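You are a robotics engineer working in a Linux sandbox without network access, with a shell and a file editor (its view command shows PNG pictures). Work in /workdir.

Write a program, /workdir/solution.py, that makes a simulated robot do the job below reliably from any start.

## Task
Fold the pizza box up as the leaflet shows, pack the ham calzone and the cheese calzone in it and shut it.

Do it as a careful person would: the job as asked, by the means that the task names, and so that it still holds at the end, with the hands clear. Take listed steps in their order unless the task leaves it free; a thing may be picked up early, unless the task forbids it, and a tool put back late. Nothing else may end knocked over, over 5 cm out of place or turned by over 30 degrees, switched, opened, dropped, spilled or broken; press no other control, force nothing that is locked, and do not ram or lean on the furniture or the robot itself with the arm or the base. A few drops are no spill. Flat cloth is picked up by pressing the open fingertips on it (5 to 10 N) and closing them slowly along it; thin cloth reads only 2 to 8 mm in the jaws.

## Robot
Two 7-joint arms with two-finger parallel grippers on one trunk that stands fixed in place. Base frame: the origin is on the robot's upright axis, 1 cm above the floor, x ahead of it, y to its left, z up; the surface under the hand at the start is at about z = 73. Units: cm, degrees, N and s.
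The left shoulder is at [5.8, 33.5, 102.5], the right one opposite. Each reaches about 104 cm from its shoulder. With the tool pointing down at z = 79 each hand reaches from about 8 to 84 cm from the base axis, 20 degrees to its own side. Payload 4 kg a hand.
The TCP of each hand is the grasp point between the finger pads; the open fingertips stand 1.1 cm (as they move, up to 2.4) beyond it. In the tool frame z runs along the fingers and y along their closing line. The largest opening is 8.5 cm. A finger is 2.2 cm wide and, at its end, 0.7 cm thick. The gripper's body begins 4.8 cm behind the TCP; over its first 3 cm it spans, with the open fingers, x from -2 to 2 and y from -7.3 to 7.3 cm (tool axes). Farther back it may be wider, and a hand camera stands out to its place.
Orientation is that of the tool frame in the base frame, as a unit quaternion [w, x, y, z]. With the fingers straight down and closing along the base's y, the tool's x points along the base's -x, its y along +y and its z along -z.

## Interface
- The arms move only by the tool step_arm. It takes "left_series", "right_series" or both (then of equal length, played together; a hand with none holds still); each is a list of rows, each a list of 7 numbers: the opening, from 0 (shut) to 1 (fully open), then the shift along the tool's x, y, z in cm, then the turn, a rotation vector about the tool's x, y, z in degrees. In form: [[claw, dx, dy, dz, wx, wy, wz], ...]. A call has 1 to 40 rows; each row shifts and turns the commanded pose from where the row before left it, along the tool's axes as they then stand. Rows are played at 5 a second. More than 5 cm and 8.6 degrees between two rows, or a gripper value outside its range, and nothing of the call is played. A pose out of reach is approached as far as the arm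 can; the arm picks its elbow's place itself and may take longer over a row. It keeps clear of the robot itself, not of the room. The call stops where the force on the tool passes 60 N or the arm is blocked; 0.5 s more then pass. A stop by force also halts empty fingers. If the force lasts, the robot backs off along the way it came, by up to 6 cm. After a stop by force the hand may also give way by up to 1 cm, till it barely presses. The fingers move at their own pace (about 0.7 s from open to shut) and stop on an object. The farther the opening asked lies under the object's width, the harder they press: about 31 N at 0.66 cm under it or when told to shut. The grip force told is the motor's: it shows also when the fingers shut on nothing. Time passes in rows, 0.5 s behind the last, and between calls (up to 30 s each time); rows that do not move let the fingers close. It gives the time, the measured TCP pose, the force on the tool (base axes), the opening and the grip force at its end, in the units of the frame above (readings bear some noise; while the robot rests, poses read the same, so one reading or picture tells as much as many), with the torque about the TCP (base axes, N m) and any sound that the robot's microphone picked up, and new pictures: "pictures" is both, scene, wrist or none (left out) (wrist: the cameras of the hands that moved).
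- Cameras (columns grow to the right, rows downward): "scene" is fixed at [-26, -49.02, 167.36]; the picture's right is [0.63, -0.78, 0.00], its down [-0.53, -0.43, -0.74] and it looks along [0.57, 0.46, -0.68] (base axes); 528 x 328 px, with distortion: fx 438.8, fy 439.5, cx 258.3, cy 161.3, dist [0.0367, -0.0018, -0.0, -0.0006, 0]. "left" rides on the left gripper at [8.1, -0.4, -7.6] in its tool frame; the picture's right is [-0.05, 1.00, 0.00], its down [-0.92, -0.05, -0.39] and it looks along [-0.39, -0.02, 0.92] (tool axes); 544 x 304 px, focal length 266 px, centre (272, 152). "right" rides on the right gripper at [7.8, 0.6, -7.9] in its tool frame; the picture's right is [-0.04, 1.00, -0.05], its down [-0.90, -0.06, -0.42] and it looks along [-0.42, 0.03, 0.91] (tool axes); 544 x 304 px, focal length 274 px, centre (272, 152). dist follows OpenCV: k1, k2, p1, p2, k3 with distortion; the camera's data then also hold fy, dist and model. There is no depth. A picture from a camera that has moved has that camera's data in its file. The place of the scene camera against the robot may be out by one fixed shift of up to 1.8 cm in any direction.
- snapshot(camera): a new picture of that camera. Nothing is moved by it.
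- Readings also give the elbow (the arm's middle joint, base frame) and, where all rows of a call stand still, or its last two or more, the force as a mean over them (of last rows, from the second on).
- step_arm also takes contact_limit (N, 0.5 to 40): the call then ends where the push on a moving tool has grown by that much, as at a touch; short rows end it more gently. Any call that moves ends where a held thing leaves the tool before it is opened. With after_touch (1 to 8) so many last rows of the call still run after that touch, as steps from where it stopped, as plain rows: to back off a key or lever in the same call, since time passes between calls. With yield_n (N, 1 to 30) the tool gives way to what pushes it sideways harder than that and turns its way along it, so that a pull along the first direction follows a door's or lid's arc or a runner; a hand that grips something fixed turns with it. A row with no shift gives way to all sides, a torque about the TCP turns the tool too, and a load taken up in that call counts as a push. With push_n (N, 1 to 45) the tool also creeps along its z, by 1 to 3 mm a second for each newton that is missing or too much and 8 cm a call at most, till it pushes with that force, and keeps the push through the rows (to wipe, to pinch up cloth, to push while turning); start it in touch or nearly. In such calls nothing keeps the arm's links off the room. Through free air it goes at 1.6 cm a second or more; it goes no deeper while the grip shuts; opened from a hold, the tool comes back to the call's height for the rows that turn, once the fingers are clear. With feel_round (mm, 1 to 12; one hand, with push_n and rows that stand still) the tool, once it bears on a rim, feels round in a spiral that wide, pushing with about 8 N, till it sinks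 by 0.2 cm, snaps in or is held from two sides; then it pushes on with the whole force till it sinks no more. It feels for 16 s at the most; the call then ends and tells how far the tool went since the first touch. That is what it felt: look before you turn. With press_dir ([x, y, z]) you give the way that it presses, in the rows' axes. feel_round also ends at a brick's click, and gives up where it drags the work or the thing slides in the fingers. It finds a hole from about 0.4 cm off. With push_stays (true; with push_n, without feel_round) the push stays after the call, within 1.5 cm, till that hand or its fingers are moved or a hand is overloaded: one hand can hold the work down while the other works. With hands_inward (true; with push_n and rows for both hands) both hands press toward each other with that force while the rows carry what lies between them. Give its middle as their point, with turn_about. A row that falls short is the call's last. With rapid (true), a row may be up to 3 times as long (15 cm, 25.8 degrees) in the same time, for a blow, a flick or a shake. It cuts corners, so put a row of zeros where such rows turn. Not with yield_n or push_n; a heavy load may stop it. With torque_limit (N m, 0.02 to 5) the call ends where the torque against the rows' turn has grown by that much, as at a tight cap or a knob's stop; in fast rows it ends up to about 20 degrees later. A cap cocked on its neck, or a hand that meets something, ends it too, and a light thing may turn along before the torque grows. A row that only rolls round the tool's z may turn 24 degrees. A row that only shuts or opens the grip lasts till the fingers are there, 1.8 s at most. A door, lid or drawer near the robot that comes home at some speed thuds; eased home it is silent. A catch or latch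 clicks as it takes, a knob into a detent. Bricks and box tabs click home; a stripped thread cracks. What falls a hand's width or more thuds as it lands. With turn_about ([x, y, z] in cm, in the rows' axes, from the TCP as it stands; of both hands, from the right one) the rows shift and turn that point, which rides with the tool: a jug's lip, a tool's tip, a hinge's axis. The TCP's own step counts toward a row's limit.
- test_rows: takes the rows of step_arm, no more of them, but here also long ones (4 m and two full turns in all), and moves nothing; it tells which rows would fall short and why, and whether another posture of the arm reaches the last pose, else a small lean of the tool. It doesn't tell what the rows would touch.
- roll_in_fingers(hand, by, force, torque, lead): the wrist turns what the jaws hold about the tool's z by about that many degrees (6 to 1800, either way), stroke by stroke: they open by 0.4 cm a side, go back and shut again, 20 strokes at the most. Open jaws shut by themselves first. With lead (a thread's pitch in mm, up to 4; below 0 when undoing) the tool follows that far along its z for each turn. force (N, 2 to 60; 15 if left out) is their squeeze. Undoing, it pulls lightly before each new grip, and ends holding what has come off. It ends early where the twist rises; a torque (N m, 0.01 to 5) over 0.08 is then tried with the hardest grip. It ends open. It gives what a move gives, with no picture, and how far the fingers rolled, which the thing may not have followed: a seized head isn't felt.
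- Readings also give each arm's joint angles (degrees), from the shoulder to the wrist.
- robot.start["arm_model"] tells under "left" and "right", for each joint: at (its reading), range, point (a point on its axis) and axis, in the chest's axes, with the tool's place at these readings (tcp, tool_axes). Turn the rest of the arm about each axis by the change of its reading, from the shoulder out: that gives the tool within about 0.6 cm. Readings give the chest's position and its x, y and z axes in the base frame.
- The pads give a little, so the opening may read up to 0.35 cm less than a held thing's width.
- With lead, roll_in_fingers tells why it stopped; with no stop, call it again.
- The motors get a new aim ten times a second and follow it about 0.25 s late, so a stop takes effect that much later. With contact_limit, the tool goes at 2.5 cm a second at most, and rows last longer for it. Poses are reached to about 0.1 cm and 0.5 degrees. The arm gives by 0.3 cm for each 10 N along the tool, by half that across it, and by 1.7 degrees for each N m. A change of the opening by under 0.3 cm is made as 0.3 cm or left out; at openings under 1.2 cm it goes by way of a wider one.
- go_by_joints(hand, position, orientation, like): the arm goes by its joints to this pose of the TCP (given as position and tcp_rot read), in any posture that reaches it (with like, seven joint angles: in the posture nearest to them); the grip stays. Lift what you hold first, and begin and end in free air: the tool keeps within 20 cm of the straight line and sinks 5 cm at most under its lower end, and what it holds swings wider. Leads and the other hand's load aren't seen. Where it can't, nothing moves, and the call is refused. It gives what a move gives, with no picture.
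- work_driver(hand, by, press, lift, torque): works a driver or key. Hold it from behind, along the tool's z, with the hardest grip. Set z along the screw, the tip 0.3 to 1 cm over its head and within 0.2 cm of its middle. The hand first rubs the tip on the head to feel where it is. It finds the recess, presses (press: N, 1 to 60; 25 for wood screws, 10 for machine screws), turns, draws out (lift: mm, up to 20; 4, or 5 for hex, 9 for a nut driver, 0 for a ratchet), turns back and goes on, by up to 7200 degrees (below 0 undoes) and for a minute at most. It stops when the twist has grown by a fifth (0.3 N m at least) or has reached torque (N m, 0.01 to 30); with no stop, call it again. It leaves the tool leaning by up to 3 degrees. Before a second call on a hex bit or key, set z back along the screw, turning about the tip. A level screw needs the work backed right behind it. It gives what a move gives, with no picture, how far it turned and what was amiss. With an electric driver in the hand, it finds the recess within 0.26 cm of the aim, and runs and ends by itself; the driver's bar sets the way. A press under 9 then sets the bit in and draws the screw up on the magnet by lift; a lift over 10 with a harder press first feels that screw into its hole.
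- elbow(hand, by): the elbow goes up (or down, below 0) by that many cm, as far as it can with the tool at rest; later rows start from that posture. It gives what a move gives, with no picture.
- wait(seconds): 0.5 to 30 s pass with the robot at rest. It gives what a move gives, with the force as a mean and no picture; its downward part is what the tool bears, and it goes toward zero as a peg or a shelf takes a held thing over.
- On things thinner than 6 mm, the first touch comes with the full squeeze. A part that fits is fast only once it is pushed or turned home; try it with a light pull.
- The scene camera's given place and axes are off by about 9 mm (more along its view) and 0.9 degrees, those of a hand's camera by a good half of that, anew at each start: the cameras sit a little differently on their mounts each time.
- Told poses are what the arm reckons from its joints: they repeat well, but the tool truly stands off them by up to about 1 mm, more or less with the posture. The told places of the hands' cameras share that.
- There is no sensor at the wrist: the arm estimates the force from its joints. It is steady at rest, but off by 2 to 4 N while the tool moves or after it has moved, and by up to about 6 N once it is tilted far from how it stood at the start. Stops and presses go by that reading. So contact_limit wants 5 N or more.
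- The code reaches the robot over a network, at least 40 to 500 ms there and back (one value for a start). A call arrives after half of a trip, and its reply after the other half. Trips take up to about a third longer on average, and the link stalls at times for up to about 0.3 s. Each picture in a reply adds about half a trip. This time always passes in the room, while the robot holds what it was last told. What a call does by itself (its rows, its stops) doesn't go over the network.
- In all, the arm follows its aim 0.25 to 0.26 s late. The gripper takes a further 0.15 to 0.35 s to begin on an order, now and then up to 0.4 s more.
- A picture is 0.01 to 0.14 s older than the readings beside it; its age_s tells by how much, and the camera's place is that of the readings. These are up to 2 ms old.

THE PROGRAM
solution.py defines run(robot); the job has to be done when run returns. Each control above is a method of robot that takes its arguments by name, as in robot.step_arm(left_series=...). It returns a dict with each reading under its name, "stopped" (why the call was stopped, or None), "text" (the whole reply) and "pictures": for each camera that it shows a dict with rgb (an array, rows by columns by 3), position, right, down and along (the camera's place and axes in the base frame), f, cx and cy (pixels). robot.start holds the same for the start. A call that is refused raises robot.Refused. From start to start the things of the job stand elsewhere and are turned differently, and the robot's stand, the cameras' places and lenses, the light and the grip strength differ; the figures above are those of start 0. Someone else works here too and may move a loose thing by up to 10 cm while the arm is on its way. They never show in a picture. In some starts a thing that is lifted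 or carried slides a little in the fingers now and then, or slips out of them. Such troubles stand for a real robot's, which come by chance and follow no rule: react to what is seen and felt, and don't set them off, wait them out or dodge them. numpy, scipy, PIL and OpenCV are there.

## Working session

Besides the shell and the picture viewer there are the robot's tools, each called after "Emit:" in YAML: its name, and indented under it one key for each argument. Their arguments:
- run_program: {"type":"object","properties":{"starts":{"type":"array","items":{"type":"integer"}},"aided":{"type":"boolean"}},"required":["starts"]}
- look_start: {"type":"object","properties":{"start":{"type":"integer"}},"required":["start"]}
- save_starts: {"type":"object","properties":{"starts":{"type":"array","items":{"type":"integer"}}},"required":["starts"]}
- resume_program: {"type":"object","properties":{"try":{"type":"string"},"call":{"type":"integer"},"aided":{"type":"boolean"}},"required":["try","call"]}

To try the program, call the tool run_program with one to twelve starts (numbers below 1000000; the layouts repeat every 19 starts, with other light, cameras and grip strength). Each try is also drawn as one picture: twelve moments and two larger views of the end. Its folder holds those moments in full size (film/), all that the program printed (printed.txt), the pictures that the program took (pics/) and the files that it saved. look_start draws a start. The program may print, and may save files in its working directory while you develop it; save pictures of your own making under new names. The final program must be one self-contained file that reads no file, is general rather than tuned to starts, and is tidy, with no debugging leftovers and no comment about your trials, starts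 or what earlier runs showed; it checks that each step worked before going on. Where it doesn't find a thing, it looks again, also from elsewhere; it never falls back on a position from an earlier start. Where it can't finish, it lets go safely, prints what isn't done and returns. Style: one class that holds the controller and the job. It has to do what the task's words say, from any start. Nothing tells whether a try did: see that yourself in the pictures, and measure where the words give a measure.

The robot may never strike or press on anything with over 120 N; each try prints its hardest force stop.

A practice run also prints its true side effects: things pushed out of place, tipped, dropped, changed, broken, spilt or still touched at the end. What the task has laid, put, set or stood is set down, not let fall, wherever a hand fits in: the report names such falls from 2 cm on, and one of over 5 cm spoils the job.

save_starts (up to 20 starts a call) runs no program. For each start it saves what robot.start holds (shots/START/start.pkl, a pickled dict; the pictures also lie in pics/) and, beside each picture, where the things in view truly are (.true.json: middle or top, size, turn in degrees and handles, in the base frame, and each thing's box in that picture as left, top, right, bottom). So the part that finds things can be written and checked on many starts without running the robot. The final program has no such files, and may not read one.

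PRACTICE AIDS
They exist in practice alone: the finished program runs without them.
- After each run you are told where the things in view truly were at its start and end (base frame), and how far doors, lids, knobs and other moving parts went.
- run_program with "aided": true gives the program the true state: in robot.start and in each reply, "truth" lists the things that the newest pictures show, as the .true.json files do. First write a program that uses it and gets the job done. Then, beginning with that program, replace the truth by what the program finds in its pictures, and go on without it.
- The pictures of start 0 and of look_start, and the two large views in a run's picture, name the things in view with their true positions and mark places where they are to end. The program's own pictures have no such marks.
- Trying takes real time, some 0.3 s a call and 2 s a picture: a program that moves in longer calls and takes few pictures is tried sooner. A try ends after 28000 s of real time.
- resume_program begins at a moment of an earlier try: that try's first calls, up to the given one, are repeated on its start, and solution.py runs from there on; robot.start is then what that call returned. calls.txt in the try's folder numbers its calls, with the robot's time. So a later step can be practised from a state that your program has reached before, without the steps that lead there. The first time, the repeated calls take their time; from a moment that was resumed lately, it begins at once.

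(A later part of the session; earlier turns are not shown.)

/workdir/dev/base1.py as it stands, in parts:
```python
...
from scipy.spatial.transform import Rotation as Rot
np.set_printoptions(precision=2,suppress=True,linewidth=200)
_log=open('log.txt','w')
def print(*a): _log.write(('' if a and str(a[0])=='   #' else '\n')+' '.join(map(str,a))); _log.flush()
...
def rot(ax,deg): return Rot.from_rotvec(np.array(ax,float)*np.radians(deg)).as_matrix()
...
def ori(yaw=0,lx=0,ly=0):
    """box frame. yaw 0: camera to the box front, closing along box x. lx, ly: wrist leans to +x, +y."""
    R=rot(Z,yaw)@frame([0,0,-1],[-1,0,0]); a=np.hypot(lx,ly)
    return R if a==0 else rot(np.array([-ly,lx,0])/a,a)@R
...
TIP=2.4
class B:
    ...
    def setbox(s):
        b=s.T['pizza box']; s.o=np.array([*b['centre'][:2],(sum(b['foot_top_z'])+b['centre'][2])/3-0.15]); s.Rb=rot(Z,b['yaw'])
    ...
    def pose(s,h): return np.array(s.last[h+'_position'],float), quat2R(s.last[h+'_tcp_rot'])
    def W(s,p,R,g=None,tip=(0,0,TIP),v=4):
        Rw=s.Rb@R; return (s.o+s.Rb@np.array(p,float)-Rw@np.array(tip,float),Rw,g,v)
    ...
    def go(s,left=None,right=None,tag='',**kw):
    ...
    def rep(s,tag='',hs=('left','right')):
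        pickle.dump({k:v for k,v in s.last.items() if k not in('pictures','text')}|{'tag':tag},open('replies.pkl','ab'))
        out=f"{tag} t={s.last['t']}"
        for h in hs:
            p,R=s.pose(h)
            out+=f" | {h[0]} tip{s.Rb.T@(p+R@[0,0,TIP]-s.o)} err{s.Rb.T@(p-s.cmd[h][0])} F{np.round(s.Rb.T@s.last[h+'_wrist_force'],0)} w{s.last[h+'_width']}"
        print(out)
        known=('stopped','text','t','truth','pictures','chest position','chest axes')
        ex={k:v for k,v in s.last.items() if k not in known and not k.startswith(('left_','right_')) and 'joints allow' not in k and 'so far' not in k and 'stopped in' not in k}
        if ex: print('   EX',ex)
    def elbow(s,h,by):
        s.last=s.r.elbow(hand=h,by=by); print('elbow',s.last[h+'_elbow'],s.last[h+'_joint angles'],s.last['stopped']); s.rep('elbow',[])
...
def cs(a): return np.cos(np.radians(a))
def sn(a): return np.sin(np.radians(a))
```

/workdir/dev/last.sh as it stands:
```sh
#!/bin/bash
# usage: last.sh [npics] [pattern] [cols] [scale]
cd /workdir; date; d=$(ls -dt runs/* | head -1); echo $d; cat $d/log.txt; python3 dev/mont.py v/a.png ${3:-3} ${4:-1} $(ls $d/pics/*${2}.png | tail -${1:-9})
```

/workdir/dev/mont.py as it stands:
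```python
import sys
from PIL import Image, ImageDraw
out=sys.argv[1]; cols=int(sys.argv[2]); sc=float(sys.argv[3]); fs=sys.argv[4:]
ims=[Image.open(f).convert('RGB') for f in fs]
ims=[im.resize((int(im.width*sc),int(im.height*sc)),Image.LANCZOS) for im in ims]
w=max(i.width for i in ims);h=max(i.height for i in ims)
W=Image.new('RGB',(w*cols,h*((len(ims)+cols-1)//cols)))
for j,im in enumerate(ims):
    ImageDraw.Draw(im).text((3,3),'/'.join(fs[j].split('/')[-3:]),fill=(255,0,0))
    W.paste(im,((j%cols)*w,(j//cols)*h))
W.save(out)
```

Emit:
run_program:
  starts: [8]
  aided: true

```text
start 8: the program ran to its end; ended at 74 s after 37 calls; force stops 0; side effects: pizza box is still touched; picture: runs/008_start8/film.png
truly, at the start (base frame, cm): pizza box middle [40.5, 12.3, 74.8], turned -89.0 degrees; ham calzone middle [53.9, -9.2, 77.0], turned 110.0 degrees; pizza box inside top [40.7, 12.3, 75.0], turned -89.0 degrees; cheese calzone middle [43.9, -10.2, 77.0], turned -165.0 degrees; baking board middle [49.1, -10.7, 75.2], turned -89.0 degrees; pizza box left back ear middle [50.2, 22.2, 74.8], turned to 0.0 degrees (shut 90.0, open 0.0); pizza box back wall middle [50.4, 12.4, 74.8], turned to -0.0 degrees (shut 90.0, open 0.0); pizza box left lid wing middle [59.8, 21.4, 74.8], turned to 0.0 degrees (shut 90.0, open 0.0); pizza box left side middle [40.4, 22.1, 74.8], turned to 0.0 degrees (shut 90.0, open 0.0); pizza box lid middle [59.7, 12.6, 74.8], turned to -0.0 degrees (shut 90.0, open 0.0); pizza box right back ear middle [50.4, 2.7, 74.8], turned to 0.0 degrees (shut 90.0, open 0.0); pizza box right lid wing middle [60.1, 3.7, 74.8], turned to 0.0 degrees (shut 90.0, open 0.0); pizza box lid flap middle [68.5, 12.7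, 74.8], turned to 0.0 degrees (shut 90.0, open 0.0); pizza box right side middle [40.7, 2.5, 74.8], turned to 0.0 degrees (shut 90.0, open 0.0); pizza box left front ear middle [30.4, 22.0, 74.8], turned to -0.0 degrees (shut 90.0, open 0.0); pizza box front wall middle [30.7, 12.2, 74.8], turned to -0.0 degrees (shut 90.0, open 0.0)
truly, at the end (base frame, cm): pizza box middle [41.4, 18.3, 74.8], turned -92.0 degrees; ham calzone middle [53.9, -9.2, 77.0], turned 110.0 degrees; pizza box inside top [41.6, 18.3, 75.0], turned -92.0 degrees; cheese calzone middle [43.9, -10.2, 77.0], turned -165.0 degrees; pizza box left side middle [41.7, 28.1, 74.9], turned to 1.2 degrees (shut 90.0, open 0.0); pizza box right side middle [41.1, 8.5, 74.9], turned to 0.6 degrees (shut 90.0, open 0.0); pizza box front wall middle [31.6, 18.6, 74.8], turned to 0.2 degrees (shut 90.0, open 0.0); pizza box back wall middle [51.3, 18.0, 74.8], turned to 0.0 degrees (shut 90.0, open 0.0); pizza box left back ear middle [51.5, 27.8, 74.9], turned to 0.0 degrees (shut 90.0, open 0.0); pizza box right front ear middle [31.1, 8.8, 74.9], turned to 0.1 degrees (shut 90.0, open 0.0); pizza box left front ear middle [31.7, 28.4, 74.9], turned to 0.1 degrees (shut 90.0, open 0.0); pizza box wall top middle [29.1, 18.7, 74.8], turned to -0.0 degrees (shut 90.0, open 0.0); pizza box right back ear middle [50.9, 8.2, 74.9], turned to 0.1 degrees (shut 90.0, open 0.0); pizza box inner wall middle [26.7, 18.8, 74.9], turned to -0.0 degrees (shut 90.0, open 0.0); pizza box lid middle [60.6, 17.7, 74.8], turned to -0.1 degrees (shut 90.0, open 0.0); pizza box left lid wing middle [61.1, 26.5, 74.8], turned to 0.0 degrees (shut 90.0, open 0.0)
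truly, parts that move: pizza box left back ear turns from 90 (shut) to 0 (open) degrees: 0 at the start, 0 to 0.1 on the way, 0 at the end; pizza box back wall turns from 90 (shut) to 0 (open) degrees: -0 at the start, -0 to 0.2 on the way, 0 at the end; pizza box left lid wing turns from 90 (shut) to 0 (open) degrees: 0 at the start, 0 to 0 on the way, 0 at the end; pizza box left side turns from 90 (shut) to 0 (open) degrees: 0 at the start, 0 to 4.7 on the way, 1.2 at the end; pizza box lid turns from 90 (shut) to 0 (open) degrees: -0 at the start, -0.1 to -0 on the way, -0.1 at the end; pizza box right back ear turns from 90 (shut) to 0 (open) degrees: 0 at the start, 0 to 0.1 on the way, 0.1 at the end; pizza box right lid wing turns from 90 (shut) to 0 (open) degrees: 0 at the start, 0 to 0 on the way, 0 at the end; pizza box lid flap turns from 90 (shut) to 0 (open) degrees: 0 at the start, 0 to 0 on the way, 0 at the end
```

```bash
/workdir/dev/last.sh 3
```

```text
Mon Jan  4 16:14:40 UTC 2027
runs/008_start8
   #  ([40.5, 12.3, 74.8], -89.0, 0)
elbow [22.0, 31.99, 141.38] [5.7, 22.7, -16.1, 78.8, 6.3, 79.3, 158.4] None
elbow t=1.9
   EX {'left hand out of reach, approached as far as the arm can': 'row 1'}
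pre t=5.0 | l tip[ 0.03 -0.04 -0.1 ] err[ 0.03 -0.03 -0.  ] F[0. 0. 1.] w8.52   #  ([40.5, 12.3, 74.8], -89.0, 0)
touch open t=7.5 | l tip[ 0.02  0.03 -0.98] err[0. 0. 0.] F[ 0. -1.  2.] w8.52   #  ([40.5, 12.3, 74.8], -89.0, 0)
press t=9.1 | l tip[ 0.03  0.06 -1.02] err[0. 0. 0.] F[-1. -1. 12.] w8.56   #  ([40.5, 12.3, 74.8], -89.0, 0)
drag t=10.7 | l tip[-3.63  1.91 -1.06] err[0. 0. 0.] F[ 5. -2.  8.] w8.6   #  ([41.6, 15.1, 74.8], -91.0, 0)
turn t=12.4 | l tip[-4.29  2.14 -1.09] err[0. 0. 0.] F[-0. -1.  7.] w8.64   #  ([41.7, 14.9, 74.8], -90.0, 0)
turn t=14.1 | l tip[-4.07  2.15 -1.16] err[0. 0. 0.] F[1. 1. 6.] w8.72   #  ([41.7, 14.9, 74.8], -91.0, 0)
press t=16.2 | l tip[-4.05  2.19 -1.25] err[0. 0. 0.] F[-2. -3. 30.] w8.76   #  ([41.7, 14.9, 74.8], -91.0, 0)
drag30 t=18.4 | l tip[-6.92  2.24 -1.31] err[0. 0. 0.] F[15.  0. 27.] w8.8   #  ([41.7, 17.6, 74.8], -91.0, 0)
STOP stopped in row 4 (left hand): the held thing left the tool; the commanded pose is now the measured one
up t=19.6 | l tip[-8.95  1.55 -0.07] err[0. 0. 0.] F[ 1. -0. -1.] w8.52   #  ([41.4, 18.7, 74.8], -92.0, 0)
pre t=23.0 | l tip[-14.    -0.03   1.02] err[ 0.01 -0.04  0.02] F[0. 1. 1.] w0.0 | r tip[ 2.01 -0.07  1.49] err[ 0.   -0.06  0.  ] F[-1.  1. -0.] w0.0   #  ([41.4, 18.7, 74.8], -92.0, 0)
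touch t=25.6 | r tip[ 2.01 -0.01  0.7 ] err[0. 0. 0.] F[1. 1. 1.] w0.0   #  ([41.4, 18.7, 74.8], -92.0, 0)
down0.3 t=26.6 | r tip[ 2.02 -0.01  0.63] err[0.02 0.   0.23] F[1. 0. 4.] w0.0   #  ([41.4, 18.7, 74.8], -92.0, 0)
down0.6 t=27.6 | r tip[ 2.02 -0.01  0.6 ] err[0.02 0.   0.49] F[3. 1. 9.] w0.0   #  ([41.4, 18.7, 74.8], -92.0, 0)
down0.9 t=28.5 | r tip[ 2.03 -0.    0.59] err[0.03 0.   0.78] F[ 4.  0. 12.] w0.0   #  ([41.4, 18.7, 74.8], -92.0, 0)
down1.2 t=29.5 | r tip[2.02 0.   0.57] err[0.03 0.01 1.06] F[ 6. -1. 17.] w0.0   #  ([41.4, 18.7, 74.8], -92.0, 0)
side t=30.7 | l tip[-14.08  -0.04   1.09] err[ 0.03 -0.05  0.09] F[0. 1. 1.] w0.0   #  ([41.4, 18.7, 74.8], -92.0, 0)
touch t=33.4 | l tip[-14.07  -0.08   0.01] err[0. 0. 0.] F[-0. -0.  2.] w0.0   #  ([41.4, 18.7, 74.8], -92.0, 0)
z 0.0019644431555434494
pre t=35.6 | l tip[-12.86   0.08   0.01] err[-0.24  0.07  0.  ] F[-4. -1.  1.] w0.0   #  ([41.4, 18.5, 74.8], -92.0, 0)
a10 t=37.0 | l tip[-12.79   0.06   0.61] err[-0.23  0.05 -0.06] F[-3. -1. -2.] w0.0   # LS=5 ([41.4, 18.5, 74.9], -92.0, 1)
      rot [0.24 0.41 0.06]
a20 t=38.5 | l tip[-12.45   0.07   1.3 ] err[-0.07  0.06 -0.02] F[-0.  0. -0.] w0.0   # LS=1 RS=1 ([41.4, 18.5, 74.8], -92.0, 0)
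      rot [ 0.32  0.17 -0.11]
a30 t=39.9 | l tip[-12.16   0.01   1.9 ] err[-0.07  0.01 -0.03] F[ 0.  1. -1.] w0.0   # LS=1 RS=1 ([41.4, 18.5, 74.8], -92.0, 0)
      rot [ 0.16  0.16 -0.11]
flat t=44.1 | l tip[-14.05   0.03   2.93] err[-0.06  0.02 -0.07] F[ 0.  1. -1.] w0.0   # LS=1 RS=1 ([41.4, 18.5, 74.8], -92.0, 0)
pad t=46.3 | l tip[-10.95   0.01   0.97] err[-0.07  0.02 -0.05] F[-0.  0.  1.] w4.28   # LS=1 RS=1 ([41.4, 18.5, 74.8], -92.0, 0)
touch t=48.4 | l tip[-10.9    0.     0.09] err[0. 0. 0.] F[1. 1. 1.] w4.28   # LS=1 RS=1 ([41.4, 18.5, 74.8], -92.0, 0)
z 0.07535186186166243
pre t=50.6 | l tip[-9.45  0.01  0.12] err[-0.1   0.    0.02] F[-2.  1. -1.] w4.28   # LS=1 RS=1 ([41.4, 18.4, 74.8], -92.0, 0)
a10 t=52.0 | l tip[-9.35  0.05  0.72] err[-0.06  0.04 -0.05] F[ 0.  1. -1.] w4.28   # LS=1 RS=1 ([41.4, 18.3, 74.8], -92.0, 0)
      rot [ 0.24 -0.42 -0.17]
a20 t=53.4 | l tip[-9.17  0.07  1.37] err[-0.05  0.06 -0.05] F[ 0.  0. -1.] w4.28   # LS=1 RS=1 ([41.4, 18.3, 74.8], -92.0, 0)
      rot [ 0.35 -0.42 -0.16]
a30 t=54.8 | l tip[-8.79  0.1   1.99] err[ 0.04  0.09 -0.03] F[ 1.  1. -2.] w4.28   # LS=1 RS=1 ([41.4, 18.3, 74.8], -92.0, 0)
      rot [ 0.23 -0.42 -0.05]
flat t=59.0 | l tip[-13.99   0.05   2.91] err[ 0.    0.03 -0.09] F[-0.  0. -0.] w0.0
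   EX {'the left upper arm leant on something, up to 21 N': ''}   # LS=1 RS=1 ([41.4, 18.3, 74.8], -92.0, 0)
back t=61.2 | l tip[-13.67   0.11   0.97] err[ 0.01  0.09 -0.03] F[ 1. -1.  1.] w0.0   # LS=1 RS=1 ([41.4, 18.3, 74.8], -92.0, 0)
touch t=63.5 | l tip[-13.64   0.05   0.02] err[0. 0. 0.] F[ 0. -0.  1.] w0.0   # LS=1 RS=1 ([41.4, 18.3, 74.8], -92.0, 0)
z 0.0237606094232774
pre t=65.7 | l tip[-12.23   0.01  -0.  ] err[-0.03  0.01 -0.03] F[-0.  0.  1.] w0.0   # LS=1 RS=1 ([41.4, 18.3, 74.8], -92.0, 0)
a10 t=67.1 | l tip[-12.23   0.04   0.69] err[-0.09  0.04 -0.01] F[ 0. -0. -1.] w0.0   # LS=1 RS=1 ([41.4, 18.3, 74.8], -92.0, 0)
      rot [0.   0.   0.17]
a20 t=68.5 | l tip[-12.06   0.02   1.34] err[-0.09  0.02 -0.  ] F[ 0.  0. -1.] w0.0   # LS=1 RS=1 ([41.4, 18.3, 74.8], -92.0, 0)
      rot [0.   0.   0.17]
a30 t=69.9 | l tip[-11.77   0.09   1.95] err[-0.09  0.09 -0.  ] F[ 1.  1. -1.] w0.0   # LS=1 RS=1 ([41.4, 18.3, 74.8], -92.0, 0)
      rot [0.   0.   0.17]
flat t=74.1 | l tip[-14.06  -0.03   2.97] err[-0.05 -0.02 -0.03] F[-0.  0. -1.] w0.0   # LS=1 RS=1 ([41.4, 18.3, 74.8], -92.0, 0)
```

```bash
cd /workdir && cat >> dev/tr.py <<'E'
import pickle
def replies(d):
    out=[]
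    with open(f'/workdir/runs/{d}/replies.pkl','rb') as f:
        while True:
            try: out.append(pickle.load(f))
            except EOFError: return out
E
cd dev; python3 - <<'E'
from tr import *
for r in replies('008_start8')[9:30]: print(r['tag'],r['right_position'],r['right_wrist_force'],r['left_elbow'],r['left_joint angles'])
E
```

```text
up [50.09, -21.05, 101.49] [0.4, 0.5, -0.8] [29.59, 25.18, 136.39] [19.5, 36.1, 1.9, 118.9, -1.8, 25.6, 72.7]
pre [40.63, 15.72, 78.26] [1.5, 1.2, -0.2] [29.01, 33.9, 137.71] [-1.0, 33.1, -1.9, 122.9, 3.1, 23.9, 88.5]
touch [40.68, 15.71, 77.46] [1.1, -0.9, 0.8] [28.9, 33.91, 137.71] [-1.0, 33.1, -1.9, 122.9, 3.1, 23.8, 88.6]
down0.3 [40.68, 15.69, 77.39] [0.1, -1.5, 4.5] [28.9, 33.91, 137.71] [-1.0, 33.1, -1.9, 122.9, 3.1, 23.8, 88.6]
down0.6 [40.68, 15.69, 77.35] [0.9, -2.9, 9.1] [28.9, 33.91, 137.71] [-1.0, 33.1, -1.9, 122.9, 3.1, 23.8, 88.6]
down0.9 [40.68, 15.68, 77.34] [0.2, -4.0, 12.4] [28.9, 33.91, 137.71] [-1.0, 33.1, -1.9, 122.9, 3.1, 23.8, 88.6]
down1.2 [40.69, 15.68, 77.32] [-0.8, -5.5, 17.3] [28.9, 33.91, 137.71] [-1.0, 33.1, -1.9, 122.9, 3.1, 23.8, 88.6]
side [40.69, 15.68, 77.32] [-0.8, -5.5, 17.4] [28.9, 34.0, 137.79] [-1.1, 33.1, -2.0, 122.9, 3.1, 23.9, 88.7]
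touch [40.66, 15.65, 77.42] [1.0, -1.2, 1.2] [29.9, 34.0, 137.13] [-1.1, 34.6, -1.9, 123.3, 3.4, 22.0, 88.4]
pre [40.68, 15.55, 77.42] [0.7, -2.3, 1.5] [29.9, 32.9, 137.09] [1.4, 34.7, -1.4, 123.0, 3.2, 22.1, 86.3]
a10 [40.69, 15.51, 77.44] [0.5, -3.2, 2.6] [29.38, 32.9, 137.41] [1.5, 33.8, -1.5, 122.9, 3.3, 23.2, 86.1]
a20 [40.69, 15.54, 77.41] [0.8, -2.2, 1.5] [28.81, 32.9, 137.91] [1.5, 32.8, -2.0, 122.7, 3.1, 24.3, 86.1]
a30 [40.69, 15.54, 77.41] [0.8, -2.2, 1.6] [28.2, 32.79, 138.2] [1.8, 31.9, -2.1, 122.5, 3.0, 25.5, 85.7]
flat [40.69, 15.56, 77.41] [1.1, -1.9, 1.7] [27.31, 37.88, 138.4] [-11.4, 31.6, -15.4, 121.7, 16.5, 28.5, 120.8]
pad [40.69, 15.57, 77.42] [1.1, -2.0, 1.6] [29.59, 43.3, 135.8] [-22.2, 38.1, -30.7, 121.6, 28.2, 27.3, 154.0]
touch [40.69, 15.56, 77.46] [1.8, 0.0, -0.4] [30.3, 43.11, 135.29] [-21.2, 39.2, -29.4, 122.0, 29.2, 25.8, 153.0]
pre [40.68, 15.51, 77.46] [1.0, -1.3, 0.3] [30.59, 42.29, 135.4] [-19.4, 39.0, -29.4, 122.4, 29.0, 24.7, 151.2]
a10 [40.67, 15.54, 77.45] [1.1, -1.2, -0.3] [30.12, 42.41, 135.71] [-20.0, 38.4, -30.4, 122.1, 28.4, 25.8, 151.6]
a20 [40.67, 15.54, 77.46] [0.9, -1.0, -0.3] [29.61, 42.5, 135.97] [-20.5, 37.6, -31.4, 121.9, 27.7, 26.9, 151.8]
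a30 [40.68, 15.54, 77.46] [1.0, -0.9, -0.5] [29.19, 42.3, 136.28] [-20.5, 36.9, -32.3, 121.6, 27.1, 28.0, 151.8]
flat [40.68, 15.55, 77.46] [1.1, -0.3, -0.2] [27.38, 38.3, 138.31] [-12.5, 31.8, -16.9, 121.7, 17.9, 28.5, 119.2]
```

```bash
cd /workdir/dev
cat > kin.py <<'E'
import numpy as np
from scipy.spatial.transform import Rotation as Rot
def rv(v): return Rot.from_rotvec(v).as_matrix()
class Arm:
    def __init__(s,start,h):
        m=start['arm_model'][h]; C=np.array(start['chest axes']).T; c=np.array(start['chest position'])
        s.q0=np.radians(m['at']); s.P=np.array(m['point'])@C.T+c; s.A=np.array(m['axis'])@C.T; s.A/=np.linalg.norm(s.A,axis=1)[:,None]
        s.tcp=C@m['tcp']+c; s.R=C@np.array(m['tool_axes']).T
    def fk(s,q):
        R=np.eye(3); t=np.zeros(3); P=[];A=[]
        for i in range(7):
            p=R@s.P[i]+t; a=R@s.A[i]; P.append(p);A.append(a); M=rv(a*(q[i]-s.q0[i])); R=M@R; t=M@(t-p)+p
        return R@s.tcp+t,R@s.R,np.array(P),np.array(A)
E
python3 - <<'E'
from tr import *; from kin import *
np.set_printoptions(precision=1,suppress=True,linewidth=200)
st=pickle.load(open('../shots/8/start.pkl','rb'))
for h in('left','right'):
    a=Arm(st,h); p,R,P,A=a.fk(np.zeros(7)); print(np.round(p,2).tolist(),R.round(2).tolist(),P.round(2).tolist(),A.round(2).tolist())
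def follow(a,q,q1,w=np.ones(7)):
    p0,R0,_,_=a.fk(q);p1,R1,_,_=a.fk(q1); r=Rot.from_matrix(R1@R0.T).as_rotvec()
    for s in np.linspace(0,1,30):
        for _ in range(2):
            p,R,P,A=a.fk(q); e=np.r_[p0+(p1-p0)*s-p,Rot.from_matrix(rv(r*s)@R0@R.T).as_rotvec()]
            q=q+w*(np.linalg.pinv(np.vstack([np.cross(A,p-P).T,A.T])*w)@e)
    return q
for run in ('008_start8','006_start8'):
  rs=[st]+replies(run)
  for h in('left','right'):
    a=Arm(st,h)
    for r0,r1 in zip(rs,rs[1:]):
        q0,q1=[np.radians(r[h+'_joint angles']) for r in(r0,r1)]
        if abs(q1-q0).max()>0.3: print(h,r1['tag'],np.degrees(q1),np.degrees(follow(a,q0,q1)-q1),np.round(a.fk(q1)[0]-r1[h+'_position'],2).tolist())
E
```

```text
[5.98, 32.86, 206.93] [[-1.0, 0.0, 0.0], [-0.0, -1.0, -0.0], [0.0, -0.0, 1.0]] [[5.99, 33.0, 89.63], [5.99, 33.54, 102.47], [5.99, 34.18, 123.5], [5.99, 33.54, 144.55], [5.99, 32.9, 165.39], [5.99, 32.88, 175.98], [5.99, 32.87, 192.73]] [[0.0, 0.0, -1.0], [-0.0, 1.0, 0.0], [0.0, -0.0, 1.0], [-0.0, 1.0, 0.0], [-0.0, 0.0, 1.0], [0.0, 1.0, 0.0], [0.0, -0.0, 1.0]]
[5.98, -32.87, 206.94] [[-1.0, -0.0, -0.0], [0.0, -1.0, -0.0], [-0.0, -0.0, 1.0]] [[5.99, -33.0, 89.63], [5.99, -33.54, 102.47], [5.99, -34.18, 123.51], [5.99, -33.54, 144.55], [5.99, -32.9, 165.39], [5.99, -32.88, 175.99], [5.99, -32.87, 192.74]] [[0.0, 0.0, 1.0], [-0.0, 1.0, 0.0], [0.0, 0.0, -1.0], [-0.0, 1.0, 0.0], [0.0, 0.0, -1.0], [-0.0, 1.0, 0.0], [0.0, 0.0, -1.0]]
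left elbow [  5.7  22.7 -16.1  78.8   6.3  79.3 158.4] [-17.1   5.3 -29.4  -0.7  13.6   2.6 -11.6] [0.0, -0.04, -0.03]
left pre [ 34.9  37.7   5.9 114.8  -7.9  28.1  65.7] [-0.6 -0.  -0.9 -0.   1.2 -0.1 -1.1] [-0.0, 0.01, -0.02]
left turn [ 34.3  39.2  14.2 116.  -19.1  26.8  43.3] [ 0.5  0.1  0.7  0.  -0.9  0.1  0.9] [-0.0, 0.03, -0.03]
left turn [ 26.8  38.9   3.4 115.6  -4.6  25.4  67.9] [ 0.5 -0.   0.7  0.  -1.1  0.   1. ] [-0.04, -0.03, -0.02]
left pre [ -1.   33.1  -1.9 122.9   3.1  23.9  88.5] [ 0.6 -0.   0.8  0.  -1.1 -0.   1.1] [-0.05, 0.05, 0.0]
left flat [-11.4  31.6 -15.4 121.7  16.5  28.5 120.8] [-0.2  0.  -0.3 -0.   0.3  0.  -0.3] [-0.07, 0.02, -0.03]
left pad [-22.2  38.1 -30.7 121.6  28.2  27.3 154. ] [-0.2  0.1 -0.2 -0.   0.3  0.1 -0.3] [0.05, -0.02, 0.01]
left flat [-12.5  31.8 -16.9 121.7  17.9  28.5 119.2] [ 0.9 -0.2  1.3  0.  -1.4 -0.2  1.4] [-0.02, -0.01, -0.01]
left back [-18.2  36.4 -25.5 122.1  32.1  27.6 150. ] [-0.8  0.3 -1.1 -0.   1.3  0.4 -1.3] [0.02, 0.02, -0.02]
left flat [-11.6  31.8 -16.4 121.2  18.3  29.5 118.5] [ 0.6 -0.1  0.8  0.  -0.9 -0.1  0.9] [0.05, 0.01, 0.01]
right pre [ 49.   44.5  -6.8 106.   70.6   2.6  55.5] [ 0.2 -0.   0.3  0.  -1.4 -0.2  1.3] [-0.06, 0.01, -0.0]
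left elbow [  5.8  22.6 -15.8  78.8   6.2  79.3 158.5] [-17.3   5.4 -29.7  -0.7  13.7   2.6 -11.7] [0.02, 0.06, 0.03]
left pre [ -0.4  35.8 -21.7 122.6   9.2  20.7 153.3] [ 2.9 -0.7  4.1  0.1 -7.2 -0.2  7. ] [0.02, -0.03, 0.03]
right pre [ 15.1  51.4 -45.1  99.9  46.8  49.4  99.3] [-0.1  0.1 -0.2 -0.   0.2  0.1 -0.1] [-0.04, 0.01, -0.06]
```

```bash
cd /workdir
python3 - <<'E'
s=open('dev/base1.py').read()
s=s.replace("HOLD=(","""    def resync(s):
        z=s.o[2]; s.setbox(); s.o[2]=z
        c=np.array(s.T['pizza box']['centre'][:2])
        P={'left side':(-7.65,0),'right side':(7.65,0),'front wall':(0,-7.65),'back wall':(0,7.65)}
        T={t['name'].replace('pizza box ',''):t for t in s.last['truth']}
        A=np.array([v for k,v in P.items() if k in T]+[(0,0)]); Bq=np.array([T[k]['pivot'][:2] for k in P if k in T]+[c])
        if len(A)>3:
            a=(A-A.mean(0))@[1,1j]; q=(Bq-Bq.mean(0))@[1,1j]; s.Rb=rot(Z,np.degrees(np.angle((q*a.conj()).sum()))); s.o[:2]=Bq.mean(0)-s.Rb[:2,:2]@A.mean(0)
    def hold(s,h,xy,R,f=30,z=7):
        s.go(**{h:[s.W([*xy,z],R,0),s.W([*xy,1.3],R,0)]},tag='prehold')
        s.go(**{h:[HOLD]*8},tag='hold',push_n=f,push_stays=True)
    def up(s,h,d=7):
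        p,R=s.cmd[h]=s.pose(h); s.go(**{h:[(p-R[:,2],R,None,0.5),(p-R[:,2]+[0,0,d],R,None,4)]},tag='up')
HOLD=(""",1)
s=s.replace("''","''").replace("        if ex: print","        ex.pop('left hand out of reach, approached as far as the arm can',0) if tag=='elbow' else 0\n        if ex: print")
s=s.replace("        print(out)","        for h in {'left','right'}-set(hs): out+=f\" oF{s.last[h+'_wrist_force'][2]:.0f}\"\n        print(out)")
s=s.replace("precision=2","precision=1")
open('dev/base1.py','w').write(s)
E
cat dev/base1.py > solution.py; cat >> solution.py <<'E'
def main(robot):
    b=B(robot); W=b.W
    b.elbow('left',20); b.o[2]-=0.02
    RR=ori(0,30,0)
    b.go([W([-14,0,1],ori(90),0)],[W([2,0,10],RR,0)],'pre',pictures='wrist')
    b.hold('right',(2,0),RR)
    x=11.95
    for name,RL,g,t in (('side',ori(90),0,(1.1,0,TIP)),('pad',ori(0,-6),0.5,(0,2.125,2.25)),('back',ori(0),0,(0,-0.7,TIP))):
        pre=0.6; r=4.3-pre; b.resync()
        b.go([W([-13,0,1],RL,g,tip=t),HOLD,HOLD],tag=name)
        b.go([W([-13,0,-1],RL,g,tip=t,v=0.15)],tag='touch',contact_limit=5)
        p,R=b.pose('left'); z=(p+R@t)[2]-b.o[2]; print('z',z)
        b.go([W([-x+pre,0,z],RL,tip=t,v=0.2)],tag='pre',pictures='wrist')
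        for a in (10,20,30):
            b.go([W([-x+4.3-r*cs(a),0,z+r*sn(a)],RL,tip=t,v=0.2)],tag=f'a{a}')
        b.go([W([-13,0,2],RL,tip=t,v=0.5),W([-13,0,4],RL,tip=t),W([-11,0,4],ori(45),0),W([-11,0,0.3],ori(45),0,v=1),W([-11,0,3],ori(45),0),W([-14,0,3],ori(45),0)],tag='flat')
        b.elbow('left',20)
E
```

```text
(no output)
```

Emit:
run_program:
  starts: [8]
  aided: true

```text
start 8: the program ran to its end; ended at 57 s after 28 calls; force stops 0; side effects: pizza box is still touched; picture: runs/009_start8/film.png
truly, at the start (base frame, cm): pizza box middle [40.5, 12.3, 74.8], turned -89.0 degrees; ham calzone middle [53.9, -9.2, 77.0], turned 110.0 degrees; pizza box inside top [40.7, 12.3, 75.0], turned -89.0 degrees; cheese calzone middle [43.9, -10.2, 77.0], turned -165.0 degrees; baking board middle [49.1, -10.7, 75.2], turned -89.0 degrees; pizza box left back ear middle [50.2, 22.2, 74.8], turned to 0.0 degrees (shut 90.0, open 0.0); pizza box back wall middle [50.4, 12.4, 74.8], turned to -0.0 degrees (shut 90.0, open 0.0); pizza box left lid wing middle [59.8, 21.4, 74.8], turned to 0.0 degrees (shut 90.0, open 0.0); pizza box left side middle [40.4, 22.1, 74.8], turned to 0.0 degrees (shut 90.0, open 0.0); pizza box lid middle [59.7, 12.6, 74.8], turned to -0.0 degrees (shut 90.0, open 0.0); pizza box right back ear middle [50.4, 2.7, 74.8], turned to 0.0 degrees (shut 90.0, open 0.0); pizza box right lid wing middle [60.1, 3.7, 74.8], turned to 0.0 degrees (shut 90.0, open 0.0); pizza box lid flap middle [68.5, 12.7, 74.8], turned to 0.0 degrees (shut 90.0, open 0.0); pizza box right side middle [40.7, 2.5, 74.8], turned to 0.0 degrees (shut 90.0, open 0.0); pizza box left front ear middle [30.4, 22.0, 74.8], turned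 to -0.0 degrees (shut 90.0, open 0.0); pizza box front wall middle [30.7, 12.2, 74.8], turned to -0.0 degrees (shut 90.0, open 0.0)
truly, at the end (base frame, cm): pizza box middle [40.8, 13.1, 74.8], turned -89.0 degrees; ham calzone middle [53.9, -9.2, 77.0], turned 110.0 degrees; pizza box inside top [40.9, 13.1, 75.0], turned -89.0 degrees; cheese calzone middle [43.9, -10.2, 77.0], turned -165.0 degrees; pizza box left side middle [40.6, 22.9, 75.2], turned to 10.2 degrees (shut 90.0, open 0.0); pizza box right side middle [40.9, 3.3, 74.8], turned to 0.0 degrees (shut 90.0, open 0.0); pizza box back wall middle [50.6, 13.3, 74.8], turned to 0.0 degrees (shut 90.0, open 0.0); pizza box front wall middle [30.9, 12.9, 74.8], turned to 0.0 degrees (shut 90.0, open 0.0); pizza box left back ear middle [50.3, 23.1, 75.2], turned to 0.0 degrees (shut 90.0, open 0.0); pizza box left front ear middle [30.5, 22.7, 75.2], turned to 0.0 degrees (shut 90.0, open 0.0); pizza box right back ear middle [50.7, 3.5, 74.8], turned to 0.0 degrees (shut 90.0, open 0.0); pizza box right front ear middle [30.9, 3.1, 74.8], turned to 0.0 degrees (shut 90.0, open 0.0); pizza box wall top middle [28.4, 12.9, 74.8], turned to -0.0 degrees (shut 90.0, open 0.0); pizza box inner wall middle [26.0, 12.8, 74.8], turned to -0.0 degrees (shut 90.0, open 0.0); pizza box lid middle [59.9, 13.5, 74.8], turned to -0.0 degrees (shut 90.0, open 0.0); pizza box right lid wing middle [60.3, 4.7, 74.8], turned to 0.0 degrees (shut 90.0, open 0.0)
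truly, parts that move: pizza box left back ear turns from 90 (shut) to 0 (open) degrees: 0 at the start, 0 to 0 on the way, 0 at the end; pizza box back wall turns from 90 (shut) to 0 (open) degrees: -0 at the start, -0 to -0 on the way, 0 at the end; pizza box left lid wing turns from 90 (shut) to 0 (open) degrees: 0 at the start, 0 to 0 on the way, -0 at the end; pizza box left side turns from 90 (shut) to 0 (open) degrees: 0 at the start, 0 to 35.7 on the way, 10.2 at the end; pizza box lid turns from 90 (shut) to 0 (open) degrees: -0 at the start, -0 to -0 on the way, -0 at the end; pizza box right back ear turns from 90 (shut) to 0 (open) degrees: 0 at the start, 0 to 0 on the way, 0 at the end; pizza box right lid wing turns from 90 (shut) to 0 (open) degrees: 0 at the start, 0 to 0 on the way, 0 at the end; pizza box lid flap turns from 90 (shut) to 0 (open) degrees: 0 at the start, 0 to 0 on the way, 0 at the end
```

```bash
/workdir/dev/last.sh 3
```

```text
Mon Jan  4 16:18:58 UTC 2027
runs/009_start8
   #  ([40.5, 12.3, 74.8], -89.0, 0)
elbow [22.0, 31.99, 141.38] [5.7, 22.7, -16.1, 78.8, 6.3, 79.3, 158.4] None
elbow t=1.9 oF0 oF2
pre t=4.8 | l tip[-13.9   0.    1. ] err[0. 0. 0.] F[0. 0. 1.] w0.0 | r tip[ 2.  -0.1 10.1] err[ 0.  -0.1  0.1] F[-1.  1. -1.] w0.0   #  ([40.5, 12.3, 74.8], -89.0, 0)
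prehold t=6.8 | r tip[2.1 0.1 1.4] err[0.  0.1 0.1] F[ 1.  2. -1.] w0.0 oF1   #  ([40.5, 12.3, 74.8], -89.0, 0)
hold t=9.0 | r tip[1.  0.3 0.3] err[0. 0. 0.] F[13. -3. 26.] w0.0 oF1   #  ([40.7, 12.8, 74.8], -89.0, 0)
side t=10.2 | l tip[-14.1  -0.    1. ] err[ 0. -0.  0.] F[-0.  0.  0.] w0.0 oF26   #  ([40.7, 12.8, 74.8], -89.0, 0)
touch t=12.9 | l tip[-14.   -0.1   0. ] err[0. 0. 0.] F[ 0. -1.  0.] w0.0 oF26   #  ([40.7, 12.9, 74.8], -89.0, 0)
z 0.026666666666670835
pre t=15.1 | l tip[-13.1   0.    0. ] err[-0.6  0.  -0. ] F[-12.   0.   1.] w0.0 oF26   #  ([40.7, 12.9, 74.8], -89.0, 0)
a10 t=16.5 | l tip[-13.1  -0.    0.5] err[-0.7  0.  -0.1] F[-11.   1.  -1.] w0.0 oF26   # LS=7 ([40.7, 12.9, 74.8], -89.0, 0)
a20 t=17.9 | l tip[-13.    0.    1.1] err[-0.7  0.  -0.2] F[-11.   1.  -2.] w0.0 oF26   # LS=14 ([40.7, 12.9, 74.8], -89.0, 0)
a30 t=19.2 | l tip[-12.8   0.    1.8] err[-0.8  0.  -0.1] F[-14.  -0.   1.] w0.0 oF28   # LS=24 ([40.7, 12.9, 74.8], -89.0, 0)
flat t=23.4 | l tip[-14.   0.   3.] err[-0.  0.  0.] F[2. 1. 0.] w0.0 oF27   # LS=5 ([40.7, 12.9, 74.8], -89.0, 0)
elbow [27.02, 31.58, 138.91] [5.3, 30.1, -6.3, 123.2, 7.4, 27.0, 116.7] None
elbow t=24.3 oF27 oF0
pad t=26.5 | l tip[-10.9   0.    1.1] err[-0.  0.  0.] F[-0.  1.  0.] w4.28 oF27   # LS=5 ([40.7, 13.0, 74.8], -89.0, 0)
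touch t=28.8 | l tip[-10.8   0.    0.1] err[0. 0. 0.] F[-1.  1.  0.] w4.28 oF26   # LS=5 ([40.7, 13.0, 74.8], -89.0, 0)
z 0.038215965256057416
pre t=31.0 | l tip[-9.7  0.1  0.1] err[-0.5  0.1  0. ] F[-8.  2.  1.] w4.4 oF27   # LS=6 ([40.7, 13.0, 74.8], -89.0, 0)
a10 t=32.4 | l tip[-9.7  0.1  0.7] err[-0.5  0.1 -0.1] F[-8.  1. -1.] w4.4 oF27   # LS=13 ([40.7, 13.0, 74.8], -89.0, 0)
a20 t=33.8 | l tip[-9.4  0.1  1.3] err[-0.4  0.1 -0.1] F[-8.  2. -2.] w4.4 oF27   # LS=22 ([40.7, 13.0, 74.8], -89.0, 0)
a30 t=35.1 | l tip[-9.2  0.1  1.8] err[-0.5  0.1 -0.1] F[-8.  1. -1.] w4.4 oF27   # LS=30 ([40.7, 13.0, 74.8], -89.0, 0)
flat t=39.4 | l tip[-14.   0.   3.] err[-0.   0.1  0. ] F[-0.  1. -1.] w0.0 oF29   # LS=8 ([40.7, 13.1, 74.8], -89.0, 0)
elbow [27.21, 32.31, 138.81] [3.3, 30.3, -8.5, 122.9, 9.2, 27.4, 115.5] None
elbow t=40.3 oF28 oF-1
back t=42.5 | l tip[-13.8   0.    1. ] err[-0.  0.  0.] F[-0.  0.  1.] w0.0 oF28   # LS=8 ([40.7, 13.1, 74.8], -89.0, 0)
touch t=45.2 | l tip[-13.6   0.    0. ] err[0. 0. 0.] F[0. 1. 0.] w0.0 oF28   # LS=8 ([40.7, 13.1, 74.8], -89.0, 0)
z 0.015271607567640899
pre t=47.4 | l tip[-13.1   0.1   0.1] err[-1.   0.1  0.1] F[-16.   1.   3.] w0.0 oF28   # LS=8 ([40.7, 13.1, 74.8], -89.0, 0)
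a10 t=48.9 | l tip[-12.9   0.1   0.8] err[-0.9  0.1  0.1] F[-13.   2.   3.] w0.0 oF28   # LS=17 ([40.7, 13.1, 74.8], -89.0, 0)
a20 t=50.2 | l tip[-12.7   0.    1.3] err[-0.8  0.1  0. ] F[-12.   2.   2.] w0.0 oF28   # LS=25 ([40.7, 13.1, 74.8], -89.0, 0)
a30 t=51.6 | l tip[-12.3   0.1   2. ] err[-0.7  0.1  0.1] F[-10.   2.   1.] w0.0 oF28   # LS=36 ([40.8, 13.1, 74.8], -89.0, 0)
flat t=55.8 | l tip[-14.1   0.1   3. ] err[-0.1  0.1  0. ] F[1. 1. 0.] w0.0 oF28   # LS=10 ([40.8, 13.1, 74.8], -89.0, 0)
elbow [27.1, 32.78, 138.89] [1.9, 30.3, -9.9, 123.1, 10.8, 27.4, 113.8] None
elbow t=56.7 oF28 oF0
```

View /workdir/v/a.png

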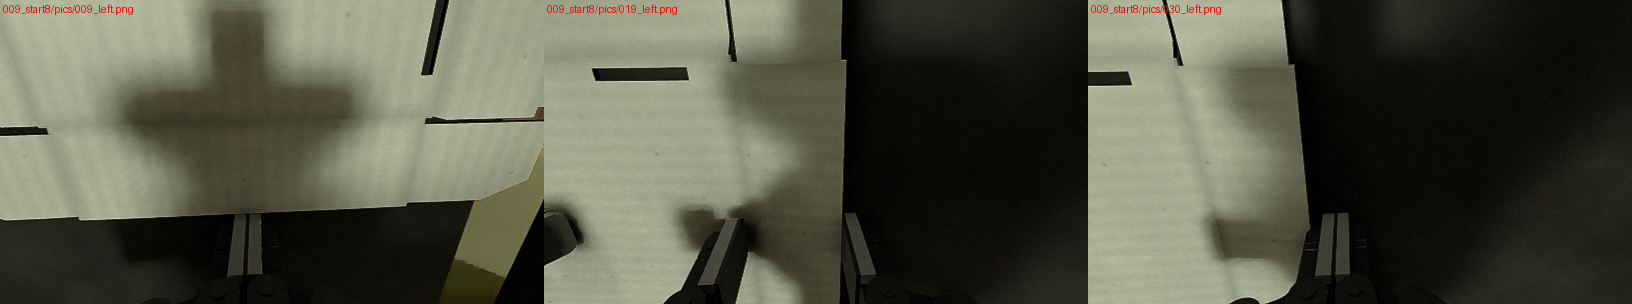

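```bash
cd /workdir
python3 - <<'E'
s=open('dev/base1.py').read()
s=s.replace("tag='hold',push_n=f,push_stays=True)","tag='hold',push_n=f,push_stays=True,press_dir=[float(x) for x in R.T@[0,0,-1]])")
s=s.replace("HOLD=(","""    def crease(s,h,hinge,out,L,R,peak,wipe=True):
        out=np.array([*out,0.]); H=np.array([*hinge,0.]); d=R.T@-out
        t=(1.1*np.sign(d[0])*(abs(d[0])>.3),0.68*np.sign(d[1])*(abs(d[1])>.3),TIP)
        P=lambda u,z,v=0.5,g=None: s.W(H+out*u+Z*z,R,g,tip=t,v=v)
        r=L-0.75
        s.go(**{h:[P(L+1,6.5,4,0),P(L+1,0.8,4),P(L+0.6,0,0.4)]},tag='down',pictures='wrist')
        s.go(**{h:[P(r,0,0.4),HOLD]+[P(r*cs(a),r*sn(a)*1.1,0.35) for a in range(10,81,10)]},tag='lift')
        if not wipe: return P
        zt=0.15+L*sn(peak)-0.15*cs(peak); zw=max(zt,0.65*L)
        s.go(**{h:[P(L*0.6,L*0.95),P(L+0.3,L*0.65),P(L+0.3,0.8),P(L*0.8,0.9),P(0.25*L,zw),P(-L*0.75-0.4,zw),P(L*cs(peak)-0.4,zt),HOLD]},tag='wipe')
        s.go(**{h:[P(-L*0.5,zw),P(L*0.4,zw),P(L*0.4,6.5,2)]},tag='rel')
    def ear(s,h,sx,sy,R,x=5.5):
        P=lambda x,y,z=2.3,v=0.8: s.W([sx*x,sy*y,z],R,0,v=v)
        s.go(**{h:[P(10.8,10.6,6.5,4),P(10.8,10.6,v=2),P(7.5,10.8),P(5,9.3),P(4.3,7.3),P(4.3,5.3),P(x,4.2),HOLD]},tag='ear')
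        s.go(**{h:[P(4.3,5.3),P(4.3,9),P(4.3,9,7,2)]},tag='rel')
HOLD=(""",1)
open('dev/base1.py','w').write(s)
E
cat dev/base1.py > solution.py; cat >> solution.py <<'E'
def main(robot):
    b=B(robot); W=b.W
    b.elbow('left',20); b.o[2]-=0.02; b.resync()
    b.hold('left',(-3,0),ori(0,-22))
    R=ori(0,2)
    b.crease('right',(7.65,0),(1,0),4.3,R,137)
    R=ori(0,10)
    b.ear('right',1,1,R); b.ear('right',1,-1,R)
    b.go(right=[W([12,0,10],ori(0,25))],tag='away')
    b.up('left'); b.go([W([-10,0,8],ori(0))],tag='away'); b.elbow('left',20); b.resync()
    b.hold('right',(3,0),ori(0,30))
    R=ori(0)
    b.crease('left',(-7.65,0),(-1,0),4.3,R,137)
    b.ear('left',-1,1,R,6); b.ear('left',-1,-1,R,6)
    b.go([W([-8,-10,12],ori(0))],tag='away',pictures='both')
E
```

```text
(no output)
```

Emit:
run_program:
  starts: [8]
  aided: true

```text
start 8: the program ran to its end; ended at 46 s after 13 calls; force stops 0; side effects: none; picture: runs/010_start8/film.png
truly, at the start (base frame, cm): pizza box middle [40.5, 12.3, 74.8], turned -89.0 degrees; ham calzone middle [53.9, -9.2, 77.0], turned 110.0 degrees; pizza box inside top [40.7, 12.3, 75.0], turned -89.0 degrees; cheese calzone middle [43.9, -10.2, 77.0], turned -165.0 degrees; baking board middle [49.1, -10.7, 75.2], turned -89.0 degrees; pizza box left back ear middle [50.2, 22.2, 74.8], turned to 0.0 degrees (shut 90.0, open 0.0); pizza box back wall middle [50.4, 12.4, 74.8], turned to -0.0 degrees (shut 90.0, open 0.0); pizza box left lid wing middle [59.8, 21.4, 74.8], turned to 0.0 degrees (shut 90.0, open 0.0); pizza box left side middle [40.4, 22.1, 74.8], turned to 0.0 degrees (shut 90.0, open 0.0); pizza box lid middle [59.7, 12.6, 74.8], turned to -0.0 degrees (shut 90.0, open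 0.0); pizza box right back ear middle [50.4, 2.7, 74.8], turned to 0.0 degrees (shut 90.0, open 0.0); pizza box right lid wing middle [60.1, 3.7, 74.8], turned to 0.0 degrees (shut 90.0, open 0.0); pizza box lid flap middle [68.5, 12.7, 74.8], turned to 0.0 degrees (shut 90.0, open 0.0); pizza box right side middle [40.7, 2.5, 74.8], turned to 0.0 degrees (shut 90.0, open 0.0); pizza box left front ear middle [30.4, 22.0, 74.8], turned to -0.0 degrees (shut 90.0, open 0.0); pizza box front wall middle [30.7, 12.2, 74.8], turned to -0.0 degrees (shut 90.0, open 0.0)
truly, at the end (base frame, cm): pizza box middle [40.5, 12.4, 74.8], turned -89.0 degrees; ham calzone middle [53.9, -9.2, 77.0], turned 110.0 degrees; pizza box inside top [40.7, 12.4, 75.0], turned -89.0 degrees; cheese calzone middle [43.9, -10.2, 77.0], turned -165.0 degrees; pizza box left side middle [40.4, 22.2, 74.8], turned to 0.0 degrees (shut 90.0, open 0.0); pizza box right side middle [40.6, 2.6, 74.8], turned to 0.0 degrees (shut 90.0, open 0.0); pizza box front wall middle [30.7, 12.3, 74.8], turned to 0.0 degrees (shut 90.0, open 0.0); pizza box back wall middle [50.4, 12.5, 74.8], turned to -0.0 degrees (shut 90.0, open 0.0); pizza box left front ear middle [30.4, 22.1, 74.8], turned to 0.0 degrees (shut 90.0, open 0.0); pizza box left back ear middle [50.2, 22.3, 74.8], turned to 0.0 degrees (shut 90.0, open 0.0); pizza box wall top middle [28.2, 12.3, 74.8], turned to -0.0 degrees (shut 90.0, open 0.0); pizza box right back ear middle [50.4, 2.7, 74.8], turned to 0.0 degrees (shut 90.0, open 0.0); pizza box right front ear middle [30.6, 2.5, 74.8], turned to 0.0 degrees (shut 90.0, open 0.0); pizza box inner wall middle [25.8, 12.2, 74.8], turned to -0.0 degrees (shut 90.0, open 0.0); baking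 board middle [49.1, -10.7, 75.2], turned -89.0 degrees; pizza box lid middle [59.7, 12.6, 74.8], turned to 0.0 degrees (shut 90.0, open 0.0)
truly, parts that move: pizza box left back ear turns from 90 (shut) to 0 (open) degrees: 0 at the start, 0 to 0 on the way, 0 at the end; pizza box back wall turns from 90 (shut) to 0 (open) degrees: -0 at the start, -0 to -0 on the way, -0 at the end; pizza box left lid wing turns from 90 (shut) to 0 (open) degrees: 0 at the start, 0 to 0 on the way, 0 at the end; pizza box left side turns from 90 (shut) to 0 (open) degrees: 0 at the start, 0 to 0 on the way, 0 at the end; pizza box lid turns from 90 (shut) to 0 (open) degrees: -0 at the start, -0 to -0 on the way, 0 at the end; pizza box right back ear turns from 90 (shut) to 0 (open) degrees: 0 at the start, 0 to 0 on the way, 0 at the end; pizza box right lid wing turns from 90 (shut) to 0 (open) degrees: 0 at the start, 0 to 0 on the way, -0 at the end; pizza box lid flap turns from 90 (shut) to 0 (open) degrees: 0 at the start, 0 to 0 on the way, 0 at the end
```

```bash
/workdir/dev/last.sh 2 "" 2 1.4
```

```text
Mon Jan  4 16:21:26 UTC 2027
runs/010_start8
   #  ([40.5, 12.3, 74.8], -89.0, 0)
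elbow [22.0, 31.99, 141.38] [5.7, 22.7, -16.1, 78.8, 6.3, 79.3, 158.4] None
elbow t=1.9 oF0 oF2
prehold t=4.0 | l tip[-2.9  0.   1.3] err[ 0.1  0.  -0. ] F[ 2. -0.  1.] w0.0 oF-0   #  ([40.5, 12.3, 74.8], -89.0, 0)
hold t=6.2 | l tip[-3.   0.1  0.3] err[0. 0. 0.] F[-2. -2. 30.] w0.0 oF-0   #  ([40.5, 12.3, 74.8], -89.0, 0)
down t=9.4 | r tip[13.3 -0.1  0. ] err[ 0.  -0.1  0. ] F[ 0.  1. -1.] w0.0 oF30   #  ([40.5, 12.3, 74.8], -89.0, 0)
lift t=14.2 | r tip[ 8.9 -0.1  3.9] err[-0.  -0.1  0. ] F[-0.  0. -2.] w0.0 oF30   #  ([40.6, 12.3, 74.8], -89.0, 0)
wipe t=21.8 | r tip[ 4.7 -0.1  3.2] err[-0.  -0.1  0. ] F[-0.  1. -1.] w0.0 oF30   #  ([40.6, 12.3, 74.8], -89.0, 0)
rel t=25.0 | r tip[10.  -0.   6.5] err[-0.1 -0.   0.1] F[-0.  1. -2.] w0.0 oF30   #  ([40.6, 12.3, 74.8], -89.0, 0)
ear t=30.6 | r tip[5.4 4.1 2.4] err[-0.1 -0.1  0.1] F[-1.  2. -1.] w0.0 oF30   #  ([40.6, 12.3, 74.8], -89.0, 0)
rel t=33.5 | r tip[4.2 8.9 7.1] err[-0.1 -0.1  0.1] F[-0.  1. -2.] w0.0 oF30   #  ([40.6, 12.3, 74.8], -89.0, 0)
ear t=39.7 | r tip[ 5.4 -4.3  2.5] err[-0.1 -0.1  0.2] F[-2.  2. -2.] w0.0 oF30   #  ([40.6, 12.3, 74.8], -89.0, 0)
rel t=42.5 | r tip[ 4.2 -9.   7.1] err[-0.1 -0.   0.1] F[-1.  1. -1.] w0.0 oF30   #  ([40.6, 12.3, 74.8], -89.0, 0)
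away t=44.6 | r tip[11.8 -0.  10.1] err[-0.2 -0.   0.1] F[-2.  2.  0.] w0.0 oF30   #  ([40.6, 12.3, 74.8], -89.0, 0)
STOP stopped in row 4 (left hand): the arm was blocked; the commanded pose is now the measured one
up t=46.2 | l tip[-3.  -0.2  5.8] err[ 0.4 -0.3 -2.5] F[0. 1. 1.] w0.0 | r tip[11.8 -0.1 10.1] err[-0.2 -0.   0.1] F[-2.  2.  0.] w0.0
   EX {'the left upper arm leant on something, up to 31 N': ''}
ABORT
```

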